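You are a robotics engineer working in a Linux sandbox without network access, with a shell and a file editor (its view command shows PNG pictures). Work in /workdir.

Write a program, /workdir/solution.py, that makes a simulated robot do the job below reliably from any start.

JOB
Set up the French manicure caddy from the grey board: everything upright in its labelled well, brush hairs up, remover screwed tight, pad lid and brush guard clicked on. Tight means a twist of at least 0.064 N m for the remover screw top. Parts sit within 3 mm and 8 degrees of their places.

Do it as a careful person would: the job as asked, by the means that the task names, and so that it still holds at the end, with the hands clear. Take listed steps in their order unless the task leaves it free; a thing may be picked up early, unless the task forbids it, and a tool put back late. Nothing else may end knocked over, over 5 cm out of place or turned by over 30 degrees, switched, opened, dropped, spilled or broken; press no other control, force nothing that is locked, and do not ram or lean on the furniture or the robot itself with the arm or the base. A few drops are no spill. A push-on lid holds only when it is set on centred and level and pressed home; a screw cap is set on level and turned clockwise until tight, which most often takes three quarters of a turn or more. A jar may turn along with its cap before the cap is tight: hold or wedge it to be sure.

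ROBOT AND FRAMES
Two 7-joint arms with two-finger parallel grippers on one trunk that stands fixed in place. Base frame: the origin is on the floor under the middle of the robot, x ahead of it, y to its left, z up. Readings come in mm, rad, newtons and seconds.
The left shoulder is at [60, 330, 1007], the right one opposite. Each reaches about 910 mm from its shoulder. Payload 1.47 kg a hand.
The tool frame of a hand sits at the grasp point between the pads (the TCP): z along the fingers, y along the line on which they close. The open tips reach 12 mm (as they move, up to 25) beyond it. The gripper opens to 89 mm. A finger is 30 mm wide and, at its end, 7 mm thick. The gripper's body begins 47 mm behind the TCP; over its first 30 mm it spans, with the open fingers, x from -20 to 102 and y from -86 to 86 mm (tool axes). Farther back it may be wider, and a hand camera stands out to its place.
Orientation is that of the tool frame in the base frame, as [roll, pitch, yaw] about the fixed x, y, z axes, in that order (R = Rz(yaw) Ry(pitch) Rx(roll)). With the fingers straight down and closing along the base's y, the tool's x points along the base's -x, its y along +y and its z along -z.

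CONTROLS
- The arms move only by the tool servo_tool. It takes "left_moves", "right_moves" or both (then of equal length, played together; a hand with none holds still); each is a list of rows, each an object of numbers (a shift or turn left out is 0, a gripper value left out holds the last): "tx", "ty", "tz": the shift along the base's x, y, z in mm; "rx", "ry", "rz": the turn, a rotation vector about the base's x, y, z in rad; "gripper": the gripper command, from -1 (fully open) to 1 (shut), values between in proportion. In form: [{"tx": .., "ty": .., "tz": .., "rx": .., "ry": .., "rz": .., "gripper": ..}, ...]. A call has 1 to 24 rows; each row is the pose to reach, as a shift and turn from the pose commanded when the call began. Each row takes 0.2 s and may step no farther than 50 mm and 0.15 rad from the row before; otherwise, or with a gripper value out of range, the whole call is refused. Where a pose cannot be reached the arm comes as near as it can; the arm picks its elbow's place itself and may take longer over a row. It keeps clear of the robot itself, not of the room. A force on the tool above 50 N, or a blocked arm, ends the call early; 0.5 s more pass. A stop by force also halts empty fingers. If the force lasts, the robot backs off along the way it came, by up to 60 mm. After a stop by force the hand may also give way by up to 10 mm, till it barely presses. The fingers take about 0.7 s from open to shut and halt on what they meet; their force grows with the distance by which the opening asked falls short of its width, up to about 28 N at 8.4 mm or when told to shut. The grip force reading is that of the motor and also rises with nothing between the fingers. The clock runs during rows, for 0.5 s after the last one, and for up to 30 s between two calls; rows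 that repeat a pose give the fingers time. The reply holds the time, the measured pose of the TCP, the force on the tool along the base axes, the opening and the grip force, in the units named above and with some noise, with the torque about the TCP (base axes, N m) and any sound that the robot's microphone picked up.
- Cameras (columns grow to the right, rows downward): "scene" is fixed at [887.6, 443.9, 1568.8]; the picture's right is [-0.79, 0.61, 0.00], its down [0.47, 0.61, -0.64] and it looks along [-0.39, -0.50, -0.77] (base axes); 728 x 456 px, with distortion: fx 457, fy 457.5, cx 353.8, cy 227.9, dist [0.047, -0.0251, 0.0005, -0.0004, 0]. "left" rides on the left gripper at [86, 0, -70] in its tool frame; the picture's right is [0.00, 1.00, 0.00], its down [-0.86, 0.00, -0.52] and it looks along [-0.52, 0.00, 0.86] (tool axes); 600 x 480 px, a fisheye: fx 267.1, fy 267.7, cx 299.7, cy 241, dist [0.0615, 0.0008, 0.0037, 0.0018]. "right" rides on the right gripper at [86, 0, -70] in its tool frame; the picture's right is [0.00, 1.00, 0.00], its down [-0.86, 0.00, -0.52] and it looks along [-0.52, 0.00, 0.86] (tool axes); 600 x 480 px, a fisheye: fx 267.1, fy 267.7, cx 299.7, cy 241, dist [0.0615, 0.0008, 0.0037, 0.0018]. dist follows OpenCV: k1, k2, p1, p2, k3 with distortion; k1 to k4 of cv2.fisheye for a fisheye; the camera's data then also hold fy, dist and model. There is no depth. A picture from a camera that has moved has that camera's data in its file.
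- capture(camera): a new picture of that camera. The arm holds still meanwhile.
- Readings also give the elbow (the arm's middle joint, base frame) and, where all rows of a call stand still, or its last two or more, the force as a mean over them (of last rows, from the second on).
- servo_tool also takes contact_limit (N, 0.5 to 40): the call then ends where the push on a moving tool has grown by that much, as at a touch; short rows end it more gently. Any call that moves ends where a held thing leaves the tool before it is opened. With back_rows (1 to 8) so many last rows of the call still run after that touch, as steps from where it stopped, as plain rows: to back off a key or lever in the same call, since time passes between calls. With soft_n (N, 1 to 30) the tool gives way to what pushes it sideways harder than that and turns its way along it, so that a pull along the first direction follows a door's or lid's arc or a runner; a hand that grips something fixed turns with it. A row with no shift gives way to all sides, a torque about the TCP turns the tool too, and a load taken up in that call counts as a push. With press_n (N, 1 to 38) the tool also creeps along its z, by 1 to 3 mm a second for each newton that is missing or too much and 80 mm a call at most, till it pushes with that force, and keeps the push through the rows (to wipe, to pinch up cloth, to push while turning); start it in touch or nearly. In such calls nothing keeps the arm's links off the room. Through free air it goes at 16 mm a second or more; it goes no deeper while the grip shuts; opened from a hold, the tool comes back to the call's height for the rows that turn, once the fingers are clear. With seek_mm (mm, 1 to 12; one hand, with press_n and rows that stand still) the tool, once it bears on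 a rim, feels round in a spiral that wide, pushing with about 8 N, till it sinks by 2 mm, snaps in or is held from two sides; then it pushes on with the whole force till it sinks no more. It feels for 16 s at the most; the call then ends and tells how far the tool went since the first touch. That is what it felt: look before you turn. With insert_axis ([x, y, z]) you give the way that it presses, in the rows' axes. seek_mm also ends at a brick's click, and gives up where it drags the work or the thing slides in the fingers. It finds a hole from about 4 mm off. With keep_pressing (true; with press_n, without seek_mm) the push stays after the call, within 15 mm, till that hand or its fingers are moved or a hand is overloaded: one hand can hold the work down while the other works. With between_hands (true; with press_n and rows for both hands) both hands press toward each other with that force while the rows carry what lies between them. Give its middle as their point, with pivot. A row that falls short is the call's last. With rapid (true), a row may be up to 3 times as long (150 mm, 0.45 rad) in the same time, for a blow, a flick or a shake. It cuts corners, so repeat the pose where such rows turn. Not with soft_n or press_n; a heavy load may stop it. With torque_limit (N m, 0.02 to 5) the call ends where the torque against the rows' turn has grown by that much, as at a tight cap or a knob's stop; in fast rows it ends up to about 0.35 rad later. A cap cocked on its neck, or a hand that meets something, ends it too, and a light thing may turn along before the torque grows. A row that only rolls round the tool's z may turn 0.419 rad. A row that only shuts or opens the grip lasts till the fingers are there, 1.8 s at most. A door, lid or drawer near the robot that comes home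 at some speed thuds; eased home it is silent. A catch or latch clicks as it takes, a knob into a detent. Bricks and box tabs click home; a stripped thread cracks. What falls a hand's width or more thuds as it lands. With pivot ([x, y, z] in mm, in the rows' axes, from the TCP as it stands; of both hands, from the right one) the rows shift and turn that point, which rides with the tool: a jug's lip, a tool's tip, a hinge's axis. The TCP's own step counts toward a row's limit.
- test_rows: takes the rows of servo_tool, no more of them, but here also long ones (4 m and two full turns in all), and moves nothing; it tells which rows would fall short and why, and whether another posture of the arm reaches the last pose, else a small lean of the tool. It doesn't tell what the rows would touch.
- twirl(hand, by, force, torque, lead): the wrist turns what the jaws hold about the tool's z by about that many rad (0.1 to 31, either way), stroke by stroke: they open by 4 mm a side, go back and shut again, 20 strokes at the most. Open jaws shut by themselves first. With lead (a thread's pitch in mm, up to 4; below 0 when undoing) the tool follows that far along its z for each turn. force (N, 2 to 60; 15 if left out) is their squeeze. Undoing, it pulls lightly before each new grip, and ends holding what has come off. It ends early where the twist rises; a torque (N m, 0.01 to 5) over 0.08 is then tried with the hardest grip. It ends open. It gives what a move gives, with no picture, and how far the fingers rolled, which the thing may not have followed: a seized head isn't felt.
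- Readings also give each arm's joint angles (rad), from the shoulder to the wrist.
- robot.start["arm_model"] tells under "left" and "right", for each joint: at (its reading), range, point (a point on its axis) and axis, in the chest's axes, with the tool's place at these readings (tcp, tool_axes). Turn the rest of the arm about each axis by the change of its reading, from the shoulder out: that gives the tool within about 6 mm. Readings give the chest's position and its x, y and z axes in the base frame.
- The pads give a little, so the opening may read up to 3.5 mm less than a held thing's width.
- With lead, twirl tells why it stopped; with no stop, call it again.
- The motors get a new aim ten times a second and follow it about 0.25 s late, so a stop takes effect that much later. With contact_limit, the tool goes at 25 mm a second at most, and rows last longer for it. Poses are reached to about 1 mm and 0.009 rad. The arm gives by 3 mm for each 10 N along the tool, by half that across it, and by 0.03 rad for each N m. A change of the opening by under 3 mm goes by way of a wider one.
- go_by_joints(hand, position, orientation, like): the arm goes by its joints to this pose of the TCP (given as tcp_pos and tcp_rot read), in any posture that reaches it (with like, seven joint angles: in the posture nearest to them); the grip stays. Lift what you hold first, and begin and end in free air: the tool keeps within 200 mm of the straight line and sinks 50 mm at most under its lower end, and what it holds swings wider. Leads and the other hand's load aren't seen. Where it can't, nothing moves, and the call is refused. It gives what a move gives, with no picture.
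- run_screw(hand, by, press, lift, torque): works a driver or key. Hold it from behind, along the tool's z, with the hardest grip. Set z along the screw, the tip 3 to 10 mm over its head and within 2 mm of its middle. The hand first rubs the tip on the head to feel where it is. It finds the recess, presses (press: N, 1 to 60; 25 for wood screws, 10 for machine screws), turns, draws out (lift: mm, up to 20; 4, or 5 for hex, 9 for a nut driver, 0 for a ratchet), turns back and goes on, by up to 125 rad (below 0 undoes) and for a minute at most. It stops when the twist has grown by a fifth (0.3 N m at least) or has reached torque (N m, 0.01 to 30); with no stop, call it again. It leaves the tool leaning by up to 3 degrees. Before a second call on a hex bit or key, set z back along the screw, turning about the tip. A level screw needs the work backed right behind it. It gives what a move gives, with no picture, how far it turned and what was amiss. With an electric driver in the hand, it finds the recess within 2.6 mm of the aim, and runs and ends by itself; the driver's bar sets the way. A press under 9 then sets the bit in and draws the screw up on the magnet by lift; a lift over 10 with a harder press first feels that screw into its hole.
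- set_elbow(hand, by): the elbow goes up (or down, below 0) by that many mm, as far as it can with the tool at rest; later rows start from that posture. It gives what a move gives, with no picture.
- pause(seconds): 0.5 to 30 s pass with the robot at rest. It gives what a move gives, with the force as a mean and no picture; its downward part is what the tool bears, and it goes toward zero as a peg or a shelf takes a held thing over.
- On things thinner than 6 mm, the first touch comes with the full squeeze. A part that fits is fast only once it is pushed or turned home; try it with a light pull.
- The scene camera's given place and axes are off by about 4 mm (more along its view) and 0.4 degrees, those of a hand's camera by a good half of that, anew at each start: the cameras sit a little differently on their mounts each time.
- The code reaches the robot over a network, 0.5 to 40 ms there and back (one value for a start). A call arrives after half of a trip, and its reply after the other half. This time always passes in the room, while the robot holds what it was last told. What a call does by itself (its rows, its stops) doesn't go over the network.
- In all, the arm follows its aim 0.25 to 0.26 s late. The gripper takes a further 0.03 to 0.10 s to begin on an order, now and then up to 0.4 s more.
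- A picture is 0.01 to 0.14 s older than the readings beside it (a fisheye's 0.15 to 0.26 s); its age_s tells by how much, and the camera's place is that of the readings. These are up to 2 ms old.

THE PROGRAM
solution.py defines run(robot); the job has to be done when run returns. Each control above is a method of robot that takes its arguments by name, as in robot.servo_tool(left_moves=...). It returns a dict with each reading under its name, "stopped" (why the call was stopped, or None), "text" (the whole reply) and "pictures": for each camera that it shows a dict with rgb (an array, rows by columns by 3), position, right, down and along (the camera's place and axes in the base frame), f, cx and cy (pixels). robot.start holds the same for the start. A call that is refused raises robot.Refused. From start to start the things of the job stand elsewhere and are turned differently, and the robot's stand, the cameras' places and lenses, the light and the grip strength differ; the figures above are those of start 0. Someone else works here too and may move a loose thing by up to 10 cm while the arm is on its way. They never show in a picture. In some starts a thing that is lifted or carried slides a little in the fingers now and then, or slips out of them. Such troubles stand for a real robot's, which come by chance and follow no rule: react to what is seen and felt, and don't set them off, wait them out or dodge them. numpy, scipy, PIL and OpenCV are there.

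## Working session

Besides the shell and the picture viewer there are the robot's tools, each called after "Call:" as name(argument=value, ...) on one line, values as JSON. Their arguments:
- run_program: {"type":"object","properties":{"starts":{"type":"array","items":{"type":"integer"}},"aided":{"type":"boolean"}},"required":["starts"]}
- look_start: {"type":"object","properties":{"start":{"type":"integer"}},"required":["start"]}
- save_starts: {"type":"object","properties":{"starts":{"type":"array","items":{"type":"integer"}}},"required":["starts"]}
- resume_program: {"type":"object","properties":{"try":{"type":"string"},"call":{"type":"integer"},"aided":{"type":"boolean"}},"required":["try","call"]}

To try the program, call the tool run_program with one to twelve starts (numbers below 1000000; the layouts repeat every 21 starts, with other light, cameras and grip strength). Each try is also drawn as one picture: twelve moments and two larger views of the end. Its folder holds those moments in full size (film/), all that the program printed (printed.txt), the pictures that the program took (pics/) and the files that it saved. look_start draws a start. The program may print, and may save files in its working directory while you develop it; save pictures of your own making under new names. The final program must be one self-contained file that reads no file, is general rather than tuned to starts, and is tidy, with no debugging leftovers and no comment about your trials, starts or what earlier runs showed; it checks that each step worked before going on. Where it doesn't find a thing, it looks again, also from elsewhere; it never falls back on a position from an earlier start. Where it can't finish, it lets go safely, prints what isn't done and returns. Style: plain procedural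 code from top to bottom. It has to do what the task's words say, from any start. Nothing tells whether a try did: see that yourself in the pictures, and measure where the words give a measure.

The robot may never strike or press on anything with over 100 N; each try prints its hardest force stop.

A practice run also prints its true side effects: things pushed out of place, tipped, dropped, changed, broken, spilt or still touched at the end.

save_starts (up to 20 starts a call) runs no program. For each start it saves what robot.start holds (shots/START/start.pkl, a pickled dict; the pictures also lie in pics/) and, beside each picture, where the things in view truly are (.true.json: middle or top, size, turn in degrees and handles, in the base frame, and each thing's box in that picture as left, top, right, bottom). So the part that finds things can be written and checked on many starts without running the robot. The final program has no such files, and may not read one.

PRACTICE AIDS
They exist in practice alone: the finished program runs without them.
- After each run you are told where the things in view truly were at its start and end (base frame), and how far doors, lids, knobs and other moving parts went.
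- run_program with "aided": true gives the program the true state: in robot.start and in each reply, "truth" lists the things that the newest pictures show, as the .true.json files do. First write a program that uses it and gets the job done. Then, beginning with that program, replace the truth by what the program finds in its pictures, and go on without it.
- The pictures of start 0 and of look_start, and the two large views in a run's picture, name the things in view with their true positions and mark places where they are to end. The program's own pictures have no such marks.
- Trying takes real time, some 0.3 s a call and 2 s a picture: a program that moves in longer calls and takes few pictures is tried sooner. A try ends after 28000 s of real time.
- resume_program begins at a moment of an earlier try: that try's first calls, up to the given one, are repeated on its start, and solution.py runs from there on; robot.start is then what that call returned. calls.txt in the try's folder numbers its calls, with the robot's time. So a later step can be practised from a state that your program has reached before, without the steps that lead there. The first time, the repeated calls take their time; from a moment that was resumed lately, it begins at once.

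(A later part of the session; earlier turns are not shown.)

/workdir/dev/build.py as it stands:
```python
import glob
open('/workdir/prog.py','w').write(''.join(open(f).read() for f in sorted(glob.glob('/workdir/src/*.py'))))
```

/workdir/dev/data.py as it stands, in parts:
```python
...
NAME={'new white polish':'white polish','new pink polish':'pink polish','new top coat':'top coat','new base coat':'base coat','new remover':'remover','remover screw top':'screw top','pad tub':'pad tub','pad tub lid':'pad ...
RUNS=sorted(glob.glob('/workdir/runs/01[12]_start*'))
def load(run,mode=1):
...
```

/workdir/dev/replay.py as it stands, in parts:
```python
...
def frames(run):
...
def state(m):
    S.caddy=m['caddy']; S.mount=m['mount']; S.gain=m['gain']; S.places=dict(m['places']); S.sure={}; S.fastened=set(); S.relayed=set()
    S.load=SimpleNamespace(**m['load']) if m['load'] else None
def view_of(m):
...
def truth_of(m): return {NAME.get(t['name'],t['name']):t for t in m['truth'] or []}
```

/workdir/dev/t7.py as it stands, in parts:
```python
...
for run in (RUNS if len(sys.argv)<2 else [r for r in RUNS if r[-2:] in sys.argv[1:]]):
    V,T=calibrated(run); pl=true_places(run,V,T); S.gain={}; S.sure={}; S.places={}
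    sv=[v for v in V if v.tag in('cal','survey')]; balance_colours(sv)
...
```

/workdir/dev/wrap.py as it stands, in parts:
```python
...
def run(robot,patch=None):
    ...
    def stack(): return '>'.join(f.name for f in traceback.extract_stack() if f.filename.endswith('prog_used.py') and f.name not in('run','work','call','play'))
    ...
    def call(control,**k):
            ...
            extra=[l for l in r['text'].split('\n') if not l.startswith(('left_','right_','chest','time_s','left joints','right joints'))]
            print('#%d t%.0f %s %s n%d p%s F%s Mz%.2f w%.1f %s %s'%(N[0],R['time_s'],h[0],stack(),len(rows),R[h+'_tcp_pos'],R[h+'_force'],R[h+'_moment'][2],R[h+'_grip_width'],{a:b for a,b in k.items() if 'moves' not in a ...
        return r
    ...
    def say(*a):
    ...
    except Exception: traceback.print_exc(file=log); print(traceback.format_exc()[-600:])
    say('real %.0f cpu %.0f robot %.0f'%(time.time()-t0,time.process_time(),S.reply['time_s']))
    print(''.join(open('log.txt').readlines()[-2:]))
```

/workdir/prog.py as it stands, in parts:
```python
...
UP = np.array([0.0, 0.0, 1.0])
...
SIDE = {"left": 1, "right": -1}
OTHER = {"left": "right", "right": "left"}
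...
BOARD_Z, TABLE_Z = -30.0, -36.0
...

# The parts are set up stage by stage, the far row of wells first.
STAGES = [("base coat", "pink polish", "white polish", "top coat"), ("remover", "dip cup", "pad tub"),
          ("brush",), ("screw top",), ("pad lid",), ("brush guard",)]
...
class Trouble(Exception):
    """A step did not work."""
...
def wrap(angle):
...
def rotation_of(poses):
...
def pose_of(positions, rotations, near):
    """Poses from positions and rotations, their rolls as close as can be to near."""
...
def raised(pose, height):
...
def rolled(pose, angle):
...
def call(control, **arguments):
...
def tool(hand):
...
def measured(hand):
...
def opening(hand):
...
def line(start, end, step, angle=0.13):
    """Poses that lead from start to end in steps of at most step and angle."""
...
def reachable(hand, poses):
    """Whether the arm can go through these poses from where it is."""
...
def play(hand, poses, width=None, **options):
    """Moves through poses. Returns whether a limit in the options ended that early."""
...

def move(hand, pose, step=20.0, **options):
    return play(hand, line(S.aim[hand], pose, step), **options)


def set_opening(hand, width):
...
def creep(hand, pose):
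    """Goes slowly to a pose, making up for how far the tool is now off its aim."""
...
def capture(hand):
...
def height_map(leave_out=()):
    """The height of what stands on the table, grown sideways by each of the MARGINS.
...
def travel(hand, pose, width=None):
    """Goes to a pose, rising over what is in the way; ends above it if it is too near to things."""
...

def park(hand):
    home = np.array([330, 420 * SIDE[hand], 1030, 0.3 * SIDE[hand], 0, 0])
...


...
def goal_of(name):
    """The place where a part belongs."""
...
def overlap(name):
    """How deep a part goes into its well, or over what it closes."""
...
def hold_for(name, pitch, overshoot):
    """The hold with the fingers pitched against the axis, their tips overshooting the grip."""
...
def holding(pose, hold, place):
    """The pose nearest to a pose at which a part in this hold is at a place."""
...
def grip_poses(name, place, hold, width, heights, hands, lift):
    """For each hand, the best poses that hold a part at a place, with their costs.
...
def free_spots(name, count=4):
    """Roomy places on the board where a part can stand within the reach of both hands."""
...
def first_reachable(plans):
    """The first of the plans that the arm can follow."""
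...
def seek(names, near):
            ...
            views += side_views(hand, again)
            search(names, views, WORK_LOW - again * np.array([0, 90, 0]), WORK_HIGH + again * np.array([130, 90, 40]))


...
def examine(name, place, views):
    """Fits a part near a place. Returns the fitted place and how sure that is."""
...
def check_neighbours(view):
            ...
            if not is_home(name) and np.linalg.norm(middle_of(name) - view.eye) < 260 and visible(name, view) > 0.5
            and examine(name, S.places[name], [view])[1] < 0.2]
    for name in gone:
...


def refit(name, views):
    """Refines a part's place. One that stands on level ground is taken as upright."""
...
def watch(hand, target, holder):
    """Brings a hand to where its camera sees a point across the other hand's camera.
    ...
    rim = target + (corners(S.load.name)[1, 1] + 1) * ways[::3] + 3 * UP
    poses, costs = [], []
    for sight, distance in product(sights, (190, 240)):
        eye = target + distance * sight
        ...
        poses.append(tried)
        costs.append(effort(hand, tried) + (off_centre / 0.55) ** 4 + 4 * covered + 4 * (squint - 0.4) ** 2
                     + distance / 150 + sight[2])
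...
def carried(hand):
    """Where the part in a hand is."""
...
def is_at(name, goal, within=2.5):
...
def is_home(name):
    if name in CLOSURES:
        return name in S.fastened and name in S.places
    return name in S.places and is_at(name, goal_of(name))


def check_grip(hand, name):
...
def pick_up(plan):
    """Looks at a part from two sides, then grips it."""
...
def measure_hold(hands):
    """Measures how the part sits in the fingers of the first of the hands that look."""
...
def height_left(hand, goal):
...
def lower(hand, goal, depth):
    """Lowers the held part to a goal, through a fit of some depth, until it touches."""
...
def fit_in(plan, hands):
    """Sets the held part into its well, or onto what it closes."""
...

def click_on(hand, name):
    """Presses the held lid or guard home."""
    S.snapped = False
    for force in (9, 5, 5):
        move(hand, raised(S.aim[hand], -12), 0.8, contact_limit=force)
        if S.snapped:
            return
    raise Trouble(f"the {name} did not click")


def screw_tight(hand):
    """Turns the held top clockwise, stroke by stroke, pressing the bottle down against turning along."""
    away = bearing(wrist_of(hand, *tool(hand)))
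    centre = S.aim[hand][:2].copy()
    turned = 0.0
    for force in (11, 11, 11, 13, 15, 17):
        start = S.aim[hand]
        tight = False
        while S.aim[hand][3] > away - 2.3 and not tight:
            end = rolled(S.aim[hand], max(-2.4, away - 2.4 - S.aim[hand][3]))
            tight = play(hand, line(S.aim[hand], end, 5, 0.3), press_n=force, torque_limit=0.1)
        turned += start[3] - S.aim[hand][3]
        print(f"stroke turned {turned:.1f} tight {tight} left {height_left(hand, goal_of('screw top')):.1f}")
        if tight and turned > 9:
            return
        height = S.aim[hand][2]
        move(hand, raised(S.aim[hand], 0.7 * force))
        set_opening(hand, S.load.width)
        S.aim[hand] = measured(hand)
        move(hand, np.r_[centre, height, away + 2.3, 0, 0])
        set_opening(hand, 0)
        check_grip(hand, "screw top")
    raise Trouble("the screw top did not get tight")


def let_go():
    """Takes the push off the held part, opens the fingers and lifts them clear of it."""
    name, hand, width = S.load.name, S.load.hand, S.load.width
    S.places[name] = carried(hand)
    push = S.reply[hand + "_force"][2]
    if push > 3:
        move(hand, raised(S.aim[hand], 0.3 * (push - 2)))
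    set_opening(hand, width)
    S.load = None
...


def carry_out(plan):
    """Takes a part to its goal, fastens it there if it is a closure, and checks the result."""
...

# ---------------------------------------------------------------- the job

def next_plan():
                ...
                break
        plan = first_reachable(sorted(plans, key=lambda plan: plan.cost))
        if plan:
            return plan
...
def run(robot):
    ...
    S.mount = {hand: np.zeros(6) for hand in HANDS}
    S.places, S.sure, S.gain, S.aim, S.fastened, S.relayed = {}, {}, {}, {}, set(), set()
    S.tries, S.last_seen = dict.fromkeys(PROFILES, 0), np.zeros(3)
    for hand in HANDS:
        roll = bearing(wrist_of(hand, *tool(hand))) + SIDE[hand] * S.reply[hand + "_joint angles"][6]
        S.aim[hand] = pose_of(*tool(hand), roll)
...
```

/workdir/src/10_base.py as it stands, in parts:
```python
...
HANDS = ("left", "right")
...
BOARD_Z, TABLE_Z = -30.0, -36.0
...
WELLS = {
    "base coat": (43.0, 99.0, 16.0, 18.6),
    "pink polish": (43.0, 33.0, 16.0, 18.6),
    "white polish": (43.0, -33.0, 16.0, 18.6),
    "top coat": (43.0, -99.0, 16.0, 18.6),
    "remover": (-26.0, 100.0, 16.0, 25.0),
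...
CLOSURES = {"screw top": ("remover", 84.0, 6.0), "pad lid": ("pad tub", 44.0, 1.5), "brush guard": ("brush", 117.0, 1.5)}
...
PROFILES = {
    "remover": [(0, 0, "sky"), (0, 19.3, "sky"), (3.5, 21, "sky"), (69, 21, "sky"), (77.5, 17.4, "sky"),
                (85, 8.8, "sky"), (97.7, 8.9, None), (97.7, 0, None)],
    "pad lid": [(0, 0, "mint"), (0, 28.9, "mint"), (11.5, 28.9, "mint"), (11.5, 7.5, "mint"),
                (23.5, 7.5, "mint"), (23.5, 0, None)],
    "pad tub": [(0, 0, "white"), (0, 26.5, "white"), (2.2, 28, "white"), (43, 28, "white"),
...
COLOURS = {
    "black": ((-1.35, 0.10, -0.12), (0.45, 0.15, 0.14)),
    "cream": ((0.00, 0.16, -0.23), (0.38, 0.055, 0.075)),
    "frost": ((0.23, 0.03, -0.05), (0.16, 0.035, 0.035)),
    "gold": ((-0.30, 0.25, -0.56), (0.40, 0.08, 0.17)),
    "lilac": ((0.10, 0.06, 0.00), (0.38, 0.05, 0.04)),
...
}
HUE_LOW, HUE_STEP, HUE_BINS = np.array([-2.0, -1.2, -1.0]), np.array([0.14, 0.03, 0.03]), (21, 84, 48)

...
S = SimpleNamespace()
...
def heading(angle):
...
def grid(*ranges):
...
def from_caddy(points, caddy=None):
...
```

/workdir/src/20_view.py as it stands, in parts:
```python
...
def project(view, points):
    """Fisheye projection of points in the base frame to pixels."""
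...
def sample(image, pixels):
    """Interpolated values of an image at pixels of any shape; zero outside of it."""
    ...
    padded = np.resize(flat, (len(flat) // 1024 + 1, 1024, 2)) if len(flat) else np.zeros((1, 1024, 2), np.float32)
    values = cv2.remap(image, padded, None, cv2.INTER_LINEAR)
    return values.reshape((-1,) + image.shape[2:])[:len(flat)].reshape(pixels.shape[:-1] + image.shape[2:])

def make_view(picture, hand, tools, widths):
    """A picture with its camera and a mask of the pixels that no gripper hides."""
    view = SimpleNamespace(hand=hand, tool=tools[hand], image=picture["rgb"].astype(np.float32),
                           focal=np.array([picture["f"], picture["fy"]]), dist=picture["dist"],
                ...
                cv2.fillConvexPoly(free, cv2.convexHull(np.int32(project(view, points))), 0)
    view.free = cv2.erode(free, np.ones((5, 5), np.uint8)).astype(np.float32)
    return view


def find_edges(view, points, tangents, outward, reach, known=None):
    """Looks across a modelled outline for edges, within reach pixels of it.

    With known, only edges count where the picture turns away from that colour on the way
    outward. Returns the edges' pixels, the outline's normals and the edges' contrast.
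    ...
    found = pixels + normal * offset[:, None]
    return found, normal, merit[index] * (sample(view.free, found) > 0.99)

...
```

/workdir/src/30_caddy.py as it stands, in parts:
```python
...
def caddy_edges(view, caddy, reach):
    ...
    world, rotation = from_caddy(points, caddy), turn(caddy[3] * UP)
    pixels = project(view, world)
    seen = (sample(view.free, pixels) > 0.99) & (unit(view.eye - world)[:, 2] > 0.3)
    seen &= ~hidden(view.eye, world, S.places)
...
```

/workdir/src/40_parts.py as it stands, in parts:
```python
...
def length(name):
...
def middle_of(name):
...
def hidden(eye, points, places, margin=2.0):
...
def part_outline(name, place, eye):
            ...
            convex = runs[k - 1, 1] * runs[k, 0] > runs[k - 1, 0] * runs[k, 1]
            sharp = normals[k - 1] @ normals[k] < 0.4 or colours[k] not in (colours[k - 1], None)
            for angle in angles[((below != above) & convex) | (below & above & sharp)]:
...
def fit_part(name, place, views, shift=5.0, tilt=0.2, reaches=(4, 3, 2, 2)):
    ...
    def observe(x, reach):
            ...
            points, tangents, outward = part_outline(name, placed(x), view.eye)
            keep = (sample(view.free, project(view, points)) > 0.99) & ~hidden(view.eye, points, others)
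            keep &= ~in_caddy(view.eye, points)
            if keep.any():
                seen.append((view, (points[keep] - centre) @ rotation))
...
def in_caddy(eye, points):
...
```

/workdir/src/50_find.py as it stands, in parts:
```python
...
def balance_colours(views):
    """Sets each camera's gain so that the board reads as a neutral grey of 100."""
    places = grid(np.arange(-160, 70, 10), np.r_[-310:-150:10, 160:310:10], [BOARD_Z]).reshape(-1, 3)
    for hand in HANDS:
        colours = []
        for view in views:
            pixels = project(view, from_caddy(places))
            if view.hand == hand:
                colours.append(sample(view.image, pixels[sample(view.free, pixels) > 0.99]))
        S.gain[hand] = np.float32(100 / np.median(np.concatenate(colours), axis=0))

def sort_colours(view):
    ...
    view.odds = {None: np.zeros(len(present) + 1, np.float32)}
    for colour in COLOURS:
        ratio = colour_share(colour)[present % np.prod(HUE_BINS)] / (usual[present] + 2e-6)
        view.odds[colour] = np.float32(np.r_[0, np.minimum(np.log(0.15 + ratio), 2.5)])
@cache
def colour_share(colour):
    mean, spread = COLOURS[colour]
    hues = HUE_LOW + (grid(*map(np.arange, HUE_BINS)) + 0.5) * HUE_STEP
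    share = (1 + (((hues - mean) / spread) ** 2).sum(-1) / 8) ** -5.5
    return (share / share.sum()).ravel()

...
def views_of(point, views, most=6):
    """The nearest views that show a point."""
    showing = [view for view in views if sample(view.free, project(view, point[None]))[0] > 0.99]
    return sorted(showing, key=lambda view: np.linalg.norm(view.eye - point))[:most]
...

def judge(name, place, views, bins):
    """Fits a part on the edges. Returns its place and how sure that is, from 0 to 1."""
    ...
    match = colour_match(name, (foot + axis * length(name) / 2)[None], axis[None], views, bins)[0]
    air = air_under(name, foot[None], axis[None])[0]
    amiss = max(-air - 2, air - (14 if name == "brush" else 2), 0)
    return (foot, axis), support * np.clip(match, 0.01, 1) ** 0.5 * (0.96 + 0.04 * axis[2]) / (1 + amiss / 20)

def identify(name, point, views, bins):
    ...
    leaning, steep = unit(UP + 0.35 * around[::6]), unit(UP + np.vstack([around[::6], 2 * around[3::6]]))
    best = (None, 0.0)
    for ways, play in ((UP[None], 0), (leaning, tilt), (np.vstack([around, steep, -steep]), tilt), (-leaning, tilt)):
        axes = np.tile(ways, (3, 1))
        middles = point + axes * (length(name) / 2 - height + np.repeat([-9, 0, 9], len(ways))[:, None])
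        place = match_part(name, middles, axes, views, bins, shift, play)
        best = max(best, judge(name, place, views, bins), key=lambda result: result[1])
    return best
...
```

View /workdir/pics/a.png

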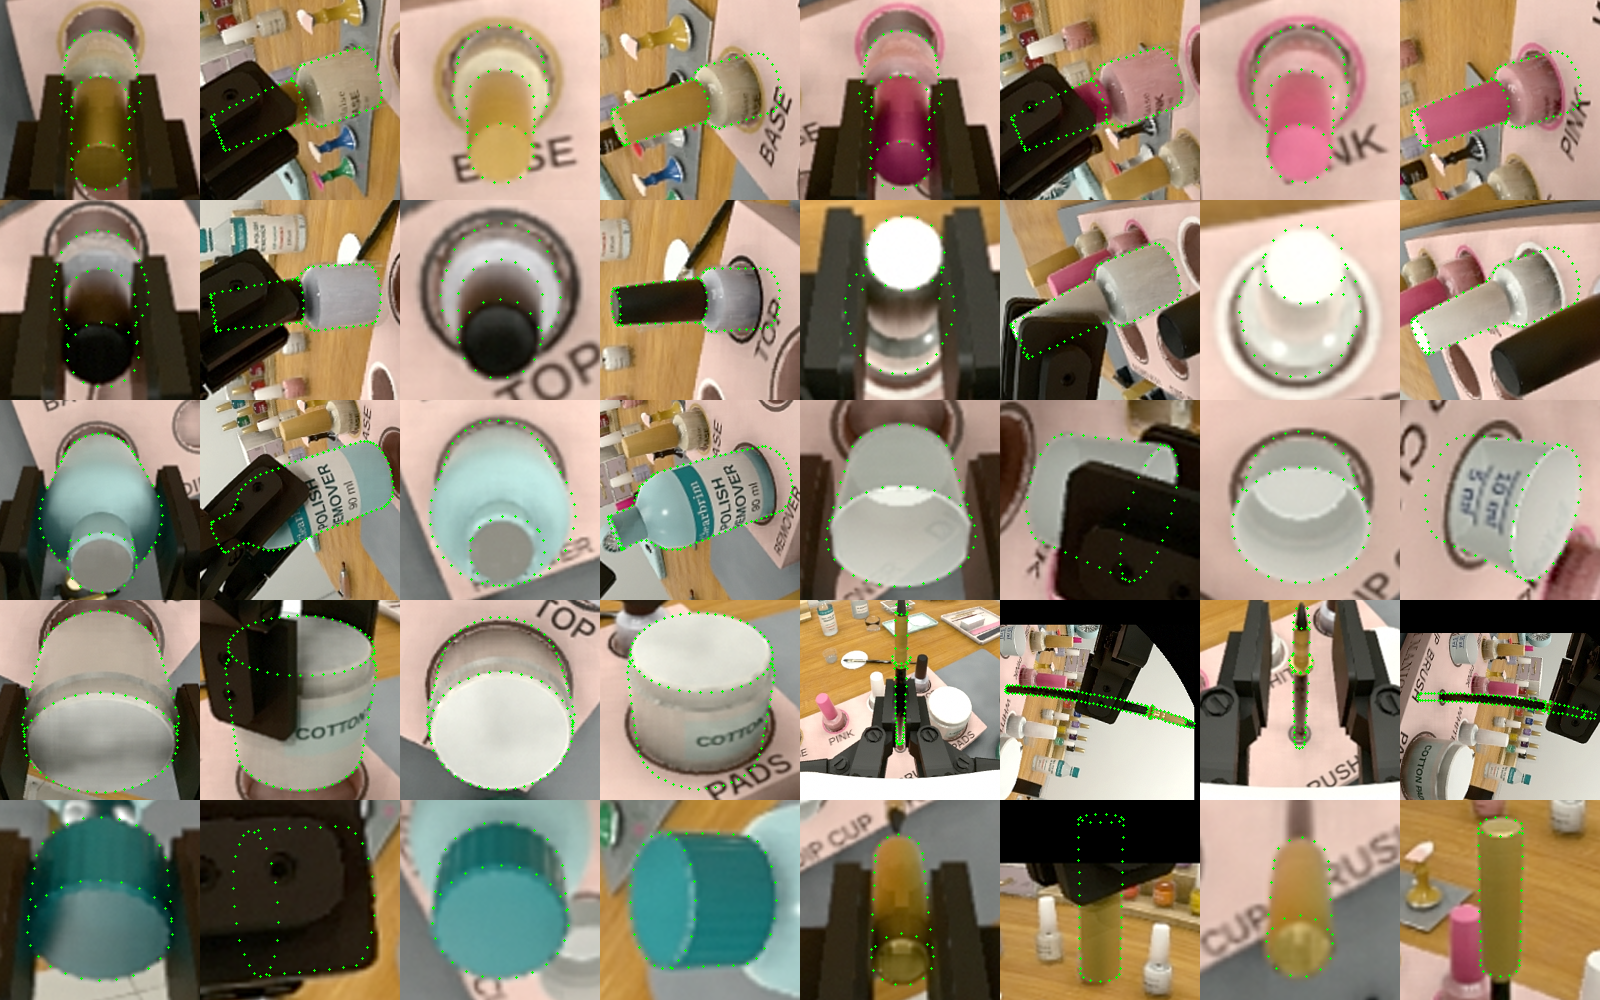

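```bash
cd /workdir; grep -h "out of reach" runs/012_start2*/log.txt | cut -c1-70,150-330 | head -20; python3 - <<'EOF'
s=open('/workdir/src/20_view.py').read()
s=s.replace('''    values = cv2.remap(image, padded, None, cv2.INTER_LINEAR)
''','''    values = np.float32(cv2.remap(image, padded, None, cv2.INTER_LINEAR))
''')
s=s.replace('''image=picture["rgb"].astype(np.float32),''','''image=np.ascontiguousarray(picture["rgb"], np.uint8),''')
s=s.replace('''    view.free = cv2.erode(free, np.ones((5, 5), np.uint8)).astype(np.float32)
    return view
''','''    view.free = cv2.erode(free, np.ones((5, 5), np.uint8))
    return view


def shows(view, points):
    """Which points are in a view's picture, and not behind a gripper."""
    return sample(view.free, project(view, points)) > 0
''')
s=s.replace("(sample(view.free, found) > 0.99)","sample(view.free, found)")
open('/workdir/src/20_view.py','w').write(s)
s=open('/workdir/src/30_caddy.py').read()
s=s.replace('''    pixels = project(view, world)
    seen = (sample(view.free, pixels) > 0.99) & (unit''','''    seen = shows(view, world) & (unit''')
open('/workdir/src/30_caddy.py','w').write(s)
s=open('/workdir/src/40_parts.py').read()
s=s.replace('''            keep = (sample(view.free, project(view, points)) > 0.99) & ~hidden(view.eye, points, others)
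            keep &= ~in_caddy(view.eye, points)
''','''            keep = shows(view, points) & ~hidden(view.eye, points, others) & ~in_caddy(view.eye, points)
''')
open('/workdir/src/40_parts.py','w').write(s)
s=open('/workdir/src/50_find.py').read()
s=s.replace('''    places = grid(np.arange(-160, 70, 10), np.r_[-310:-150:10, 160:310:10], [BOARD_Z]).reshape(-1, 3)
    for hand in HANDS:
        colours = []
        for view in views:
            pixels = project(view, from_caddy(places))
            if view.hand == hand:
                colours.append(sample(view.image, pixels[sample(view.free, pixels) > 0.99]))
''','''    board = from_caddy(grid(np.arange(-160, 70, 10), np.r_[-310:-150:10, 160:310:10], [BOARD_Z]).reshape(-1, 3))
    for hand in HANDS:
        colours = [sample(view.image, project(view, board[shows(view, board)])) for view in views if view.hand == hand]
''')
s=s.replace("if sample(view.free, project(view, point[None]))[0] > 0.99]","if shows(view, point[None])[0]]")
s=s.replace('''    for colour in COLOURS:
        ratio''','''    for colour in list(COLOURS) + list(MIXED):
        ratio''')
s=s.replace('''def colour_share(colour):
''','''def colour_share(colour):
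    """How the pixels of a colour are shared among the bins."""
    if colour in MIXED:
        return np.mean([colour_share(plain) for plain in MIXED[colour]], axis=0)
''')
s=s.replace('''def judge(name, place, views, bins):''','''def unsupported(name, place):
    """By how much a part at a place hangs in the air or sinks into the ground."""
    if name in CLOSURES and CLOSURES[name][0] in S.places:
        if np.linalg.norm(place[0] - goal_of(name)[0]) < overlap(name) + 4:
            return 0.0
    air = air_under(name, place[0][None], place[1][None])[0]
    return max(-air - 2, air - (14 if name == "brush" else 2), 0)


def judge(name, place, views, bins):''')
s=s.replace('''    air = air_under(name, foot[None], axis[None])[0]
    amiss = max(-air - 2, air - (14 if name == "brush" else 2), 0)
''','''    amiss = unsupported(name, (foot, axis))
''')
s=s.replace('''        best = (None, 0.0)
        for _ in range(6):
''','''        best = (None, 0.0)
        if S.tries[name] and (name in WELLS or CLOSURES[name][0] in S.places):
            near = views_of(goal_of(name)[0], views)
            best = judge(name, goal_of(name), near, [bins[id(view)] for view in near]) if near else best
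        for _ in range(6):
''')
open('/workdir/src/50_find.py','w').write(s)
s=open('/workdir/src/80_look.py').read()
s=s.replace("(sample(view.free, project(view, points)) > 0.99)","shows(view, points)")
open('/workdir/src/80_look.py','w').write(s)
s=open('/workdir/src/10_base.py').read()
s=s.replace('''(3.5, 21, "sky"), (69, 21, "sky"), (77.5, 17.4, "sky"),
                (85, 8.8, "sky"),''','''(3.5, 21, "label"), (69, 21, "sky"), (77.5, 17.4, "sky"),
                (85, 8.8, "sky"),''')
s=s.replace('''HUE_LOW, HUE_STEP''','''MIXED = {"label": ("sky", "sky", "white", "teal")}
HUE_LOW, HUE_STEP''',1)
open('/workdir/src/10_base.py','w').write(s)
s=open('/workdir/src/40_parts.py').read()
s=s.replace("colours[k] not in (colours[k - 1], None)","{colours[k], colours[k - 1]} & {None, *MIXED} == set() and colours[k] != colours[k - 1]")
open('/workdir/src/40_parts.py','w').write(s)
EOF
grep -n "sharp" src/40_parts.py; sed -i 's/S.fastened=set();/S.fastened=set(); S.tries=dict.fromkeys(PROFILES,0);/' dev/replay.py; sed -i 's/S.gain={};/S.gain={}; S.tries=dict.fromkeys(PROFILES,0);/' dev/t7.py; sed -i 's/\[0\]>.9/[0]>0/; s/\[0\]>.99/[0]>0/' dev/data.py
cat > dev/t11.py <<'EOF'
from replay import *
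rng=np.random.default_rng(0); R=[]
for run in sys.argv[1:]:
  for m in frames(run):
    if 'pick_up' not in m['where']: continue
    state(m); v=view_of(m); T=truth_of(m)
    for n in list(S.places):
        if n in WELLS and is_home(n) or np.linalg.norm(middle_of(n)-v.eye)>260: continue
        pl0=S.places[n]
        for fake in (0,1):
            if fake:
                d=rng.uniform(25,70)*heading(rng.uniform(0,7)); f=pl0[0]+d; f[2]+=ground(f[None])[0]-ground(pl0[0][None])[0]; S.places[n]=(f,pl0[1])
            vis=visible(n,v)
            if vis>.5:
                pl,sup=fit_part(n,S.places[n],[v]); b=unclaimed_bins(v,n)
                cm=colour_match(n,(pl[0]+pl[1]*length(n)/2)[None],pl[1][None],[v],[b])[0]
                R.append((fake,n,sup,cm,vis))
        S.places[n]=pl0
for n in PROFILES:
    for fake in (0,1):
        a=np.array([r[2:] for r in R if r[0]==fake and r[1]==n])
        if len(a): print('%-13s fake%d n%d'%(n,fake,len(a)),'sup',np.percentile(a[:,0],[0,10,50,90,100]),'match',np.percentile(a[:,1],[0,10,50,90,100]),'sure',np.percentile(a[:,0]*np.clip(a[:,1],.01,1)**.5,[0,100]))
EOF
OMP_NUM_THREADS=1 python3 dev/t11.py runs/012_start23 runs/012_start26
```

```text
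#323 t453 l carry_out>fit_in>lower>creep>move n8 p[509.9, 31.5, 864.3]roached as far as the arm can: row 4 (row 4: joint 1, 5 at its end (1 is at the shoulder); short by 5.0 mm and 0.0 rad)
#353 t489 r carry_out>pick_up>travel n12 p[390.2, -62.8, 911.0] F[0.7, can: row 10 (row 10: joint 6, 7 at its end (1 is at the shoulder); short by 27.0 mm and 0.0 rad)
#426 t583 r seek>side_views>travel n12 p[543.3, -47.9, 943.3] F[0.2, 0an: row 11 (row 11: joint 6, 7 at its end (1 is at the shoulder); short by 27.0 mm and 0.017 rad)
#444 t598 r seek>side_views>travel n5 p[292.4, 4.0, 925.3] F[-0.5, -0.n: row 5 (row 5: the arm would meet the robot's body; short by 8.0 mm and 0.0 rad)
#447 t600 r seek>side_views>travel n4 p[439.0, 25.3, 917.2] F[0.6, -0.n: row 4 (row 4: joint 7 at its end (1 is at the shoulder); short by 23.0 mm and 0.017 rad)
#565 t736 r seek>side_views>travel n12 p[544.7, -45.5, 941.4] F[-0.5, an: row 11 (row 11: joint 6, 7 at its end (1 is at the shoulder); short by 22.0 mm and 0.017 rad)
#583 t752 r seek>side_views>travel n5 p[292.5, 4.6, 926.2] F[-0.9, 0.5n: row 5 (row 5: the arm would meet the robot's body; short by 5.0 mm and 0.0 rad)
#586 t754 r seek>side_views>travel n4 p[421.7, 23.9, 915.5] F[0.0, -0.n: row 4 (row 4: joint 7 at its end (1 is at the shoulder); short by 39.0 mm and 0.052 rad)
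#735 t1009 r carry_out>watch>move n1 p[535.2, -56.2, 913.2] F[0.1, 0.9: row 1 (row 1: joint 5, 7 at its end (1 is at the shoulder); short by 6.0 mm and 0.017 rad)
78:            sharp = normals[k - 1] @ normals[k] < 0.4 or {colours[k], colours[k - 1]} & {None, *MIXED} == set() and colours[k] != colours[k - 1]
79:            for angle in angles[((below != above) & convex) | (below & above & sharp)]:
remover       fake0 n4 sup [0.7  0.73 0.8  0.83 0.83] match [0.97 1.   1.08 1.21 1.26] sure [0.68 0.83]
remover       fake1 n4 sup [0.11 0.12 0.13 0.2  0.22] match [-1.28 -1.25 -0.99 -0.63 -0.55] sure [0.01 0.02]
pad lid       fake0 n10 sup [0.77 0.83 0.85 0.89 0.9 ] match [1.33 1.62 2.11 2.36 2.41] sure [0.77 0.9 ]
pad lid       fake1 n10 sup [0.06 0.09 0.13 0.19 0.22] match [-2.65 -2.61 -2.06 -1.42 -1.42] sure [0.01 0.02]
pad tub       fake0 n6 sup [0.72 0.75 0.79 0.83 0.84] match [0.47 0.55 0.93 1.31 1.43] sure [0.56 0.84]
pad tub       fake1 n6 sup [0.08 0.11 0.14 0.18 0.18] match [-1.4  -1.39 -1.03 -0.69 -0.69] sure [0.01 0.02]
pink polish   fake0 n6 sup [0.75 0.77 0.81 0.85 0.86] match [0.67 0.83 1.05 1.21 1.22] sure [0.7  0.84]
pink polish   fake1 n6 sup [0.01 0.03 0.09 0.18 0.19] match [-1.57 -1.51 -1.27 -0.98 -0.97] sure [0.   0.02]
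top coat      fake0 n10 sup [0.7  0.71 0.78 0.79 0.82] match [0.38 0.66 1.15 1.74 1.89] sure [0.48 0.82]
top coat      fake1 n10 sup [0.01 0.02 0.22 0.31 0.4 ] match [-2.12 -2.1  -1.62 -1.11 -0.93] sure [0.   0.04]
base coat     fake0 n4 sup [0.83 0.84 0.85 0.87 0.88] match [0.72 0.8  1.14 1.32 1.33] sure [0.71 0.88]
base coat     fake1 n3 sup [0.1  0.13 0.27 0.31 0.32] match [-1.42 -1.23 -0.48 -0.39 -0.36] sure [0.01 0.03]
white polish  fake0 n6 sup [0.76 0.78 0.81 0.85 0.87] match [1.4  1.41 1.74 1.84 1.91] sure [0.76 0.87]
white polish  fake1 n5 sup [0.03 0.07 0.26 0.3  0.31] match [-1.77 -1.6  -1.17 -0.66 -0.59] sure [0.   0.03]
brush         fake0 n9 sup [0.72 0.74 0.75 0.8  0.8 ] match [1.59 1.61 1.83 1.94 2.13] sure [0.72 0.8 ]
brush         fake1 n9 sup [0.03 0.03 0.11 0.39 0.39] match [-2.27 -2.21 -2.08 -1.63 -1.19] sure [0.   0.04]
screw top     fake0 n5 sup [0.51 0.66 0.91 0.96 0.96] match [0.5  0.79 1.78 2.12 2.12] sure [0.36 0.96]
screw top     fake1 n6 sup [0.09 0.09 0.11 0.24 0.25] match [-1.96 -1.88 -1.68 -1.47 -1.41] sure [0.01 0.02]
dip cup       fake0 n6 sup [0.86 0.87 0.93 0.95 0.96] match [1.07 1.09 1.99 2.13 2.21] sure [0.86 0.96]
dip cup       fake1 n6 sup [0.02 0.06 0.14 0.23 0.24] match [-1.75 -1.69 -1.18 -0.8  -0.69] sure [0.   0.02]
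brush guard   fake0 n19 sup [0.55 0.66 0.76 0.82 0.86] match [0.27 0.51 1.28 1.82 1.92] sure [0.29 0.86]
brush guard   fake1 n18 sup [0.02 0.02 0.14 0.31 0.35] match [-1.7  -1.54 -1.28 -0.89 -0.62] sure [0.   0.04]
```

```bash
cd /workdir; python3 - <<'EOF'
def sub(f,a,b):
    s=open(f).read(); assert a in s,(f,a); open(f,'w').write(s.replace(a,b,1))
def between(f,a,b,new):
    s=open(f).read(); i=s.index(a); j=s.index(b,i) if b else len(s); open(f,'w').write(s[:i]+new+s[j:])
sub('src/40_parts.py','''            sharp = normals[k - 1] @ normals[k] < 0.4 or {colours[k], colours[k - 1]} & {None, *MIXED} == set() and colours[k] != colours[k - 1]
''','''            sharp = normals[k - 1] @ normals[k] < 0.4 or len(set(colours[k - 1:k + 1]) & set(COLOURS)) == 2
''')
between('src/60_move.py','def park(hand):',None,'''def joints(hand):
    return np.array(S.reply[hand + "_joint angles"])


def park(hand):
    """Takes an arm to its side, and back into the posture that it first had there."""
    home = np.array([330, 420 * SIDE[hand], 1030, 0.3 * SIDE[hand], 0, 0])
    if np.linalg.norm(S.aim[hand] - home) < 5:
        return
    if S.caddy is None:
        move(hand, home, 45)
    else:
        travel(hand, home)
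    posture = S.posture.setdefault(hand, joints(hand))
    if np.abs(joints(hand) - posture).max() > 0.5:
        try:
            call("go_by_joints", hand=hand, position=home[:3].tolist(), like=posture.tolist(),
                 orientation=Rotation.from_matrix(rotation_of(home)).as_euler("xyz").tolist())
        except S.robot.Refused as refusal:
            print(f"The {hand} arm keeps its posture: {refusal}")
        S.aim[hand] = pose_of(*tool(hand), home[3])
''')
sub('src/60_move.py','''def move(hand, pose, step=20.0, **options):
    return play(hand, line(S.aim[hand], pose, step), **options)
''','''def move(hand, pose, step=20.0, angle=0.13, **options):
    return play(hand, line(S.aim[hand], pose, step, angle), **options)
''')
sub('src/80_look.py',"WORK_HIGH + again * np.array([130, 90, 40])","WORK_HIGH + again * np.array([20, 90, 40])")
sub('src/80_look.py',"[view])[1] < 0.2]","[view])[1] < 0.12]")
sub('src/80_look.py',"4 * (squint - 0.4) ** 2","4 * (squint - wanted) ** 2")
sub('src/80_look.py',"    poses, costs = [], []\n","    wanted = 0.85 if S.load.name == \"screw top\" else 0.4\n    poses, costs = [], []\n")
between('src/90_job.py','def click_on(','def let_go','''def click_on(hand, name):
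    """Presses the held lid or guard home."""
    for force in (14, 18, 23):
        move(hand, raised(S.aim[hand], -22), 1.0, contact_limit=force)
        if S.snapped:
            return
    raise Trouble(f"the {name} did not click")


def twist_holds(hand):
    """Turns on a little past the end of the thread. Returns whether the twist is well above tight."""
    twists = [0.0]
    for force in (14, 14, 16, 16, 18, 18):
        if move(hand, rolled(S.aim[hand], -0.09), angle=0.03, press_n=force, torque_limit=2 * TIGHT):
            return True
        twists.append(S.reply[hand + "_moment"][2])
        if np.mean(twists[-2:]) > 1.5 * TIGHT:
            return True
    return False


def screw_tight(hand):
    """Turns the held top clockwise, stroke by stroke, pressing the bottle down against turning along."""
    name = "screw top"
    middle = S.aim[hand][3] - SIDE[hand] * joints(hand)[6]
    foot, left = goal_of(name)[0], np.clip(height_left(hand, goal_of(name)), 0, CLOSURES[name][2])
    for force in (10, 10, 10, 12, 14, 16):
        start, stopped = S.aim[hand][3], False
        while S.aim[hand][3] > middle - 2.1 and not stopped:
            end = rolled(S.aim[hand], max(-2.4, middle - 2.2 - S.aim[hand][3]))
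            stopped = move(hand, end, angle=0.3, press_n=force, torque_limit=1.5 * TIGHT)
        left -= THREAD_PITCH * (start - S.aim[hand][3]) / (2 * np.pi)
        print(f"stroke left {left:.1f} stopped {stopped}")
        if (left < 2 if stopped else left < -1.5) and twist_holds(hand):
            return
        relax(hand)
        set_opening(hand, S.load.width)
        S.load.hold = hold_for(name, 0, 9)
        again = holding(np.r_[S.aim[hand][:3], middle + 2.4, 0, 0], S.load.hold, (foot + max(left, 0) * UP, UP))
        move(hand, np.r_[again[:3], S.aim[hand][3], 0, 0])
        while S.aim[hand][3] < again[3] - 0.01:
            move(hand, rolled(S.aim[hand], min(2.5, again[3] - S.aim[hand][3])), angle=0.4)
        creep(hand, again)
        set_opening(hand, 0)
        check_grip(hand, name)
    raise Trouble("the screw top did not get tight")


def relax(hand):
    """Takes a downward push off the tool."""
    push = S.reply[hand + "_force"][2]
    if push > 3:
        move(hand, raised(S.aim[hand], 0.65 * push))
        S.aim[hand] = measured(hand)


''')
sub('src/90_job.py','''    push = S.reply[hand + "_force"][2]
    if push > 3:
        move(hand, raised(S.aim[hand], 0.3 * (push - 2)))
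    set_opening(hand, width)''','''    relax(hand)
    set_opening(hand, width)''')
between('src/90_job.py','def carry_out(','# ---------------------------------------------------------------- the job','''def carry_over(plan):
    """Lifts the gripped part and brings it over its goal. Returns the hands whose cameras see it there."""
    name, hand = plan.name, plan.hand
    depth = overlap(name) if plan.final else 0
    move(hand, raised(S.aim[hand], 12), 4)
    check_grip(hand, name)
    travel(hand, raised(holding(plan.put, S.load.hold, plan.goal), depth + 22))
    check_grip(hand, name)
    S.places[name] = carried(hand)
    return [hand, OTHER[hand]] if watch(OTHER[hand], plan.goal[0] + (depth + 8) * UP, hand) else [hand]


def carry_out(plan):
    """Takes a part to its goal, fastens it there if it is a closure, and checks the result."""
    name, hand, hands = plan.name, plan.hand, [plan.hand]
    closing = plan.final and name in CLOSURES
    pick_up(plan)
    S.snapped = False
    if not plan.final:
        hands = carry_over(plan)
        measure_hold(hands)
        lower(hand, plan.goal, 0)
        S.relayed.add(name)
    elif not (closing and is_at(name, plan.goal, CLOSURES[name][2] + 2)):
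        hands = carry_over(plan)
        fit_in(plan, hands)
    if closing and name == "screw top":
        park(OTHER[hand])
        hands = [hand]
        screw_tight(hand)
    elif closing:
        click_on(hand, name)
    let_go()
    goal = S.places[name] = goal_of(name) if plan.final else plan.goal
    play(hand, S.aim[hand][None])
    views = [capture(side) for side in hands]
    S.places[name], sure = examine(name, goal, views)
    print(f"{name}: sure {sure:.2f}, off {np.round(S.places[name][0] - goal[0], 1)}, tilt {np.degrees(np.arccos(min(1, S.places[name][1] @ goal[1]))):.1f}")
    if closing:
        S.fastened.add(name)
    if sure < 0.12:
        S.last_seen = S.places.pop(name)[0]
        raise Trouble(f"the {name} is not where it was put")
    refit(name, views)
    for side in (OTHER[hand], hand):
        park(side)


def set_down():
    """Puts the held part on a free spot if it can, else straight down, and lets go of it."""
    name, hand = S.load.name, S.load.hand
    park(OTHER[hand])
    heights = height_map((name,))
    for spot in free_spots(name):
        poses = grip_poses(name, spot, S.load.hold, S.load.width, heights, [hand], 50).get(hand)
        if poses and reachable(hand, [raised(S.aim[hand], 40), raised(poses[0][1], 60), poses[0][1]]):
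            travel(hand, raised(poses[0][1], 22))
            break
    move(hand, raised(S.aim[hand], S.caddy[2] + TABLE_Z - carried(hand)[0][2] - 3), 4, contact_limit=4)
    let_go()


def recover():
    """After a step that failed, frees the hand that was at work and takes both arms out of the way."""
    if S.load:
        name, hand = S.load.name, S.load.hand
        S.places[name] = carried(hand)
        try:
            check_grip(hand, name)
            if name in CLOSURES and is_at(name, goal_of(name), CLOSURES[name][2] + 2):
                let_go()
            else:
                set_down()
        except Trouble:
            set_opening(hand, max(S.load.width, opening(hand) + 8))
        S.last_seen, S.load = S.places.pop(name)[0], None
    for hand in sorted(HANDS, key=lambda side: abs(S.aim[side][1] - 420 * SIDE[side])):
        park(hand)


''')
sub('src/90_job.py','''        return name in S.fastened and name in S.places
''','''        return name in S.fastened and name in S.places and is_home(CLOSURES[name][0]) and is_at(name, goal_of(name), 3.5)
''')
sub('src/90_job.py',"S.places, S.sure, S.gain, S.aim, S.fastened, S.relayed = {}, {}, {}, {}, set(), set()","S.places, S.sure, S.gain, S.aim, S.posture, S.fastened, S.relayed = {}, {}, {}, {}, {}, set(), set()")
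sub('src/90_job.py',"SIDE[hand] * S.reply[hand + \"_joint angles\"][6]","SIDE[hand] * joints(hand)[6]")
sub('src/90_job.py',"        plan = first_reachable(sorted(plans, key=lambda plan: plan.cost))\n","        plan = plans and first_reachable(sorted(plans, key=lambda plan: plan.cost))\n")
sub('src/10_base.py','''
# The parts are set up''','''TIGHT, THREAD_PITCH = 0.064, 3.0

# The parts are set up''')
sub('dev/wrap.py',"' | '.join(extra)[:300]),file=log)","' | '.join(extra).replace('the force on the tool changed by as much as was asked; the commanded pose now lies on the row\\'s line, as far along as the tool got','TOUCH')[:300]),R[h+'_joint angles'] if 'park' in stack() or 'reach' in r['text'] else '',file=log)")
sub('dev/wrap.py',"say('real %.0f cpu %.0f robot %.0f'%(time.time()-t0,time.process_time(),S.reply['time_s']))","import resource; say('real %.0f cpu %.0f robot %.0f mem %d'%(time.time()-t0,time.process_time(),S.reply['time_s'],resource.getrusage(0).ru_maxrss/1000))")
EOF
python3 dev/build.py; python3 -m pyflakes prog.py 2>/dev/null; OMP_NUM_THREADS=1 /usr/bin/time -f %MkB python3 dev/t7.py 29 26; free -m
```

```text
               total        used        free      shared  buff/cache   available
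Mem:            3984         338        3541          13         328        3646
Swap:              0           0           0bash: /usr/bin/time: No such file or directory
```

```bash
cd /workdir; echo "import resource; print(resource.getrusage(0).ru_maxrss/1000)" >> dev/t7.py; OMP_NUM_THREADS=1 python3 dev/t7.py 29 26
```

```text
26 13s remover 0.70; pad lid 0.74; pad tub 0.72; pink po 0.69; top coa 0.67; base co 0.71; white p 0.72; brush 0.66; screw t 0.84; dip cup 0.79; brush g 0.70
29 14s remover 0.66; pad lid 0.73; pad tub 0.72; pink po 0.62; top coa 0.52; base co 0.66; white p 0.72; brush 0.67; screw t 0.73; dip cup 0.75; brush g 0.68
Traceback (most recent call last):
  File "/workdir/dev/t7.py", line 4, in <module>
    V,T=calibrated(run); pl=true_places(run,V,T); S.gain={}; S.tries=dict.fromkeys(PROFILES,0); S.sure={}; S.places={}
        ~~~~~~~~~~^^^^^
  File "/workdir/dev/data.py", line 26, in calibrated
    V,T=load(run,1); f=run+'/cal.pkl'
        ~~~~^^^^^^^
  File "/workdir/dev/data.py", line 10, in load
    for d in pickle.load(open(run+'/views.pkl','rb')):
                         ~~~~^^^^^^^^^^^^^^^^^^^^^^^
FileNotFoundError: [Errno 2] No such file or directory: '/workdir/runs/012_start26/views.pkl'
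```

```bash
cd /workdir; sed -i "s/01\[12\]_start/011_start/" dev/data.py; OMP_NUM_THREADS=1 python3 dev/t7.py 21
```

```text
21 12s remover 0.71; pad lid 0.80; pad tub 0.73; pink po 0.68; top coa 0.60; base co 0.70; white p 0.71; brush 0.65; screw t 0.74; dip cup 0.81; brush g 0.70
342.704
```

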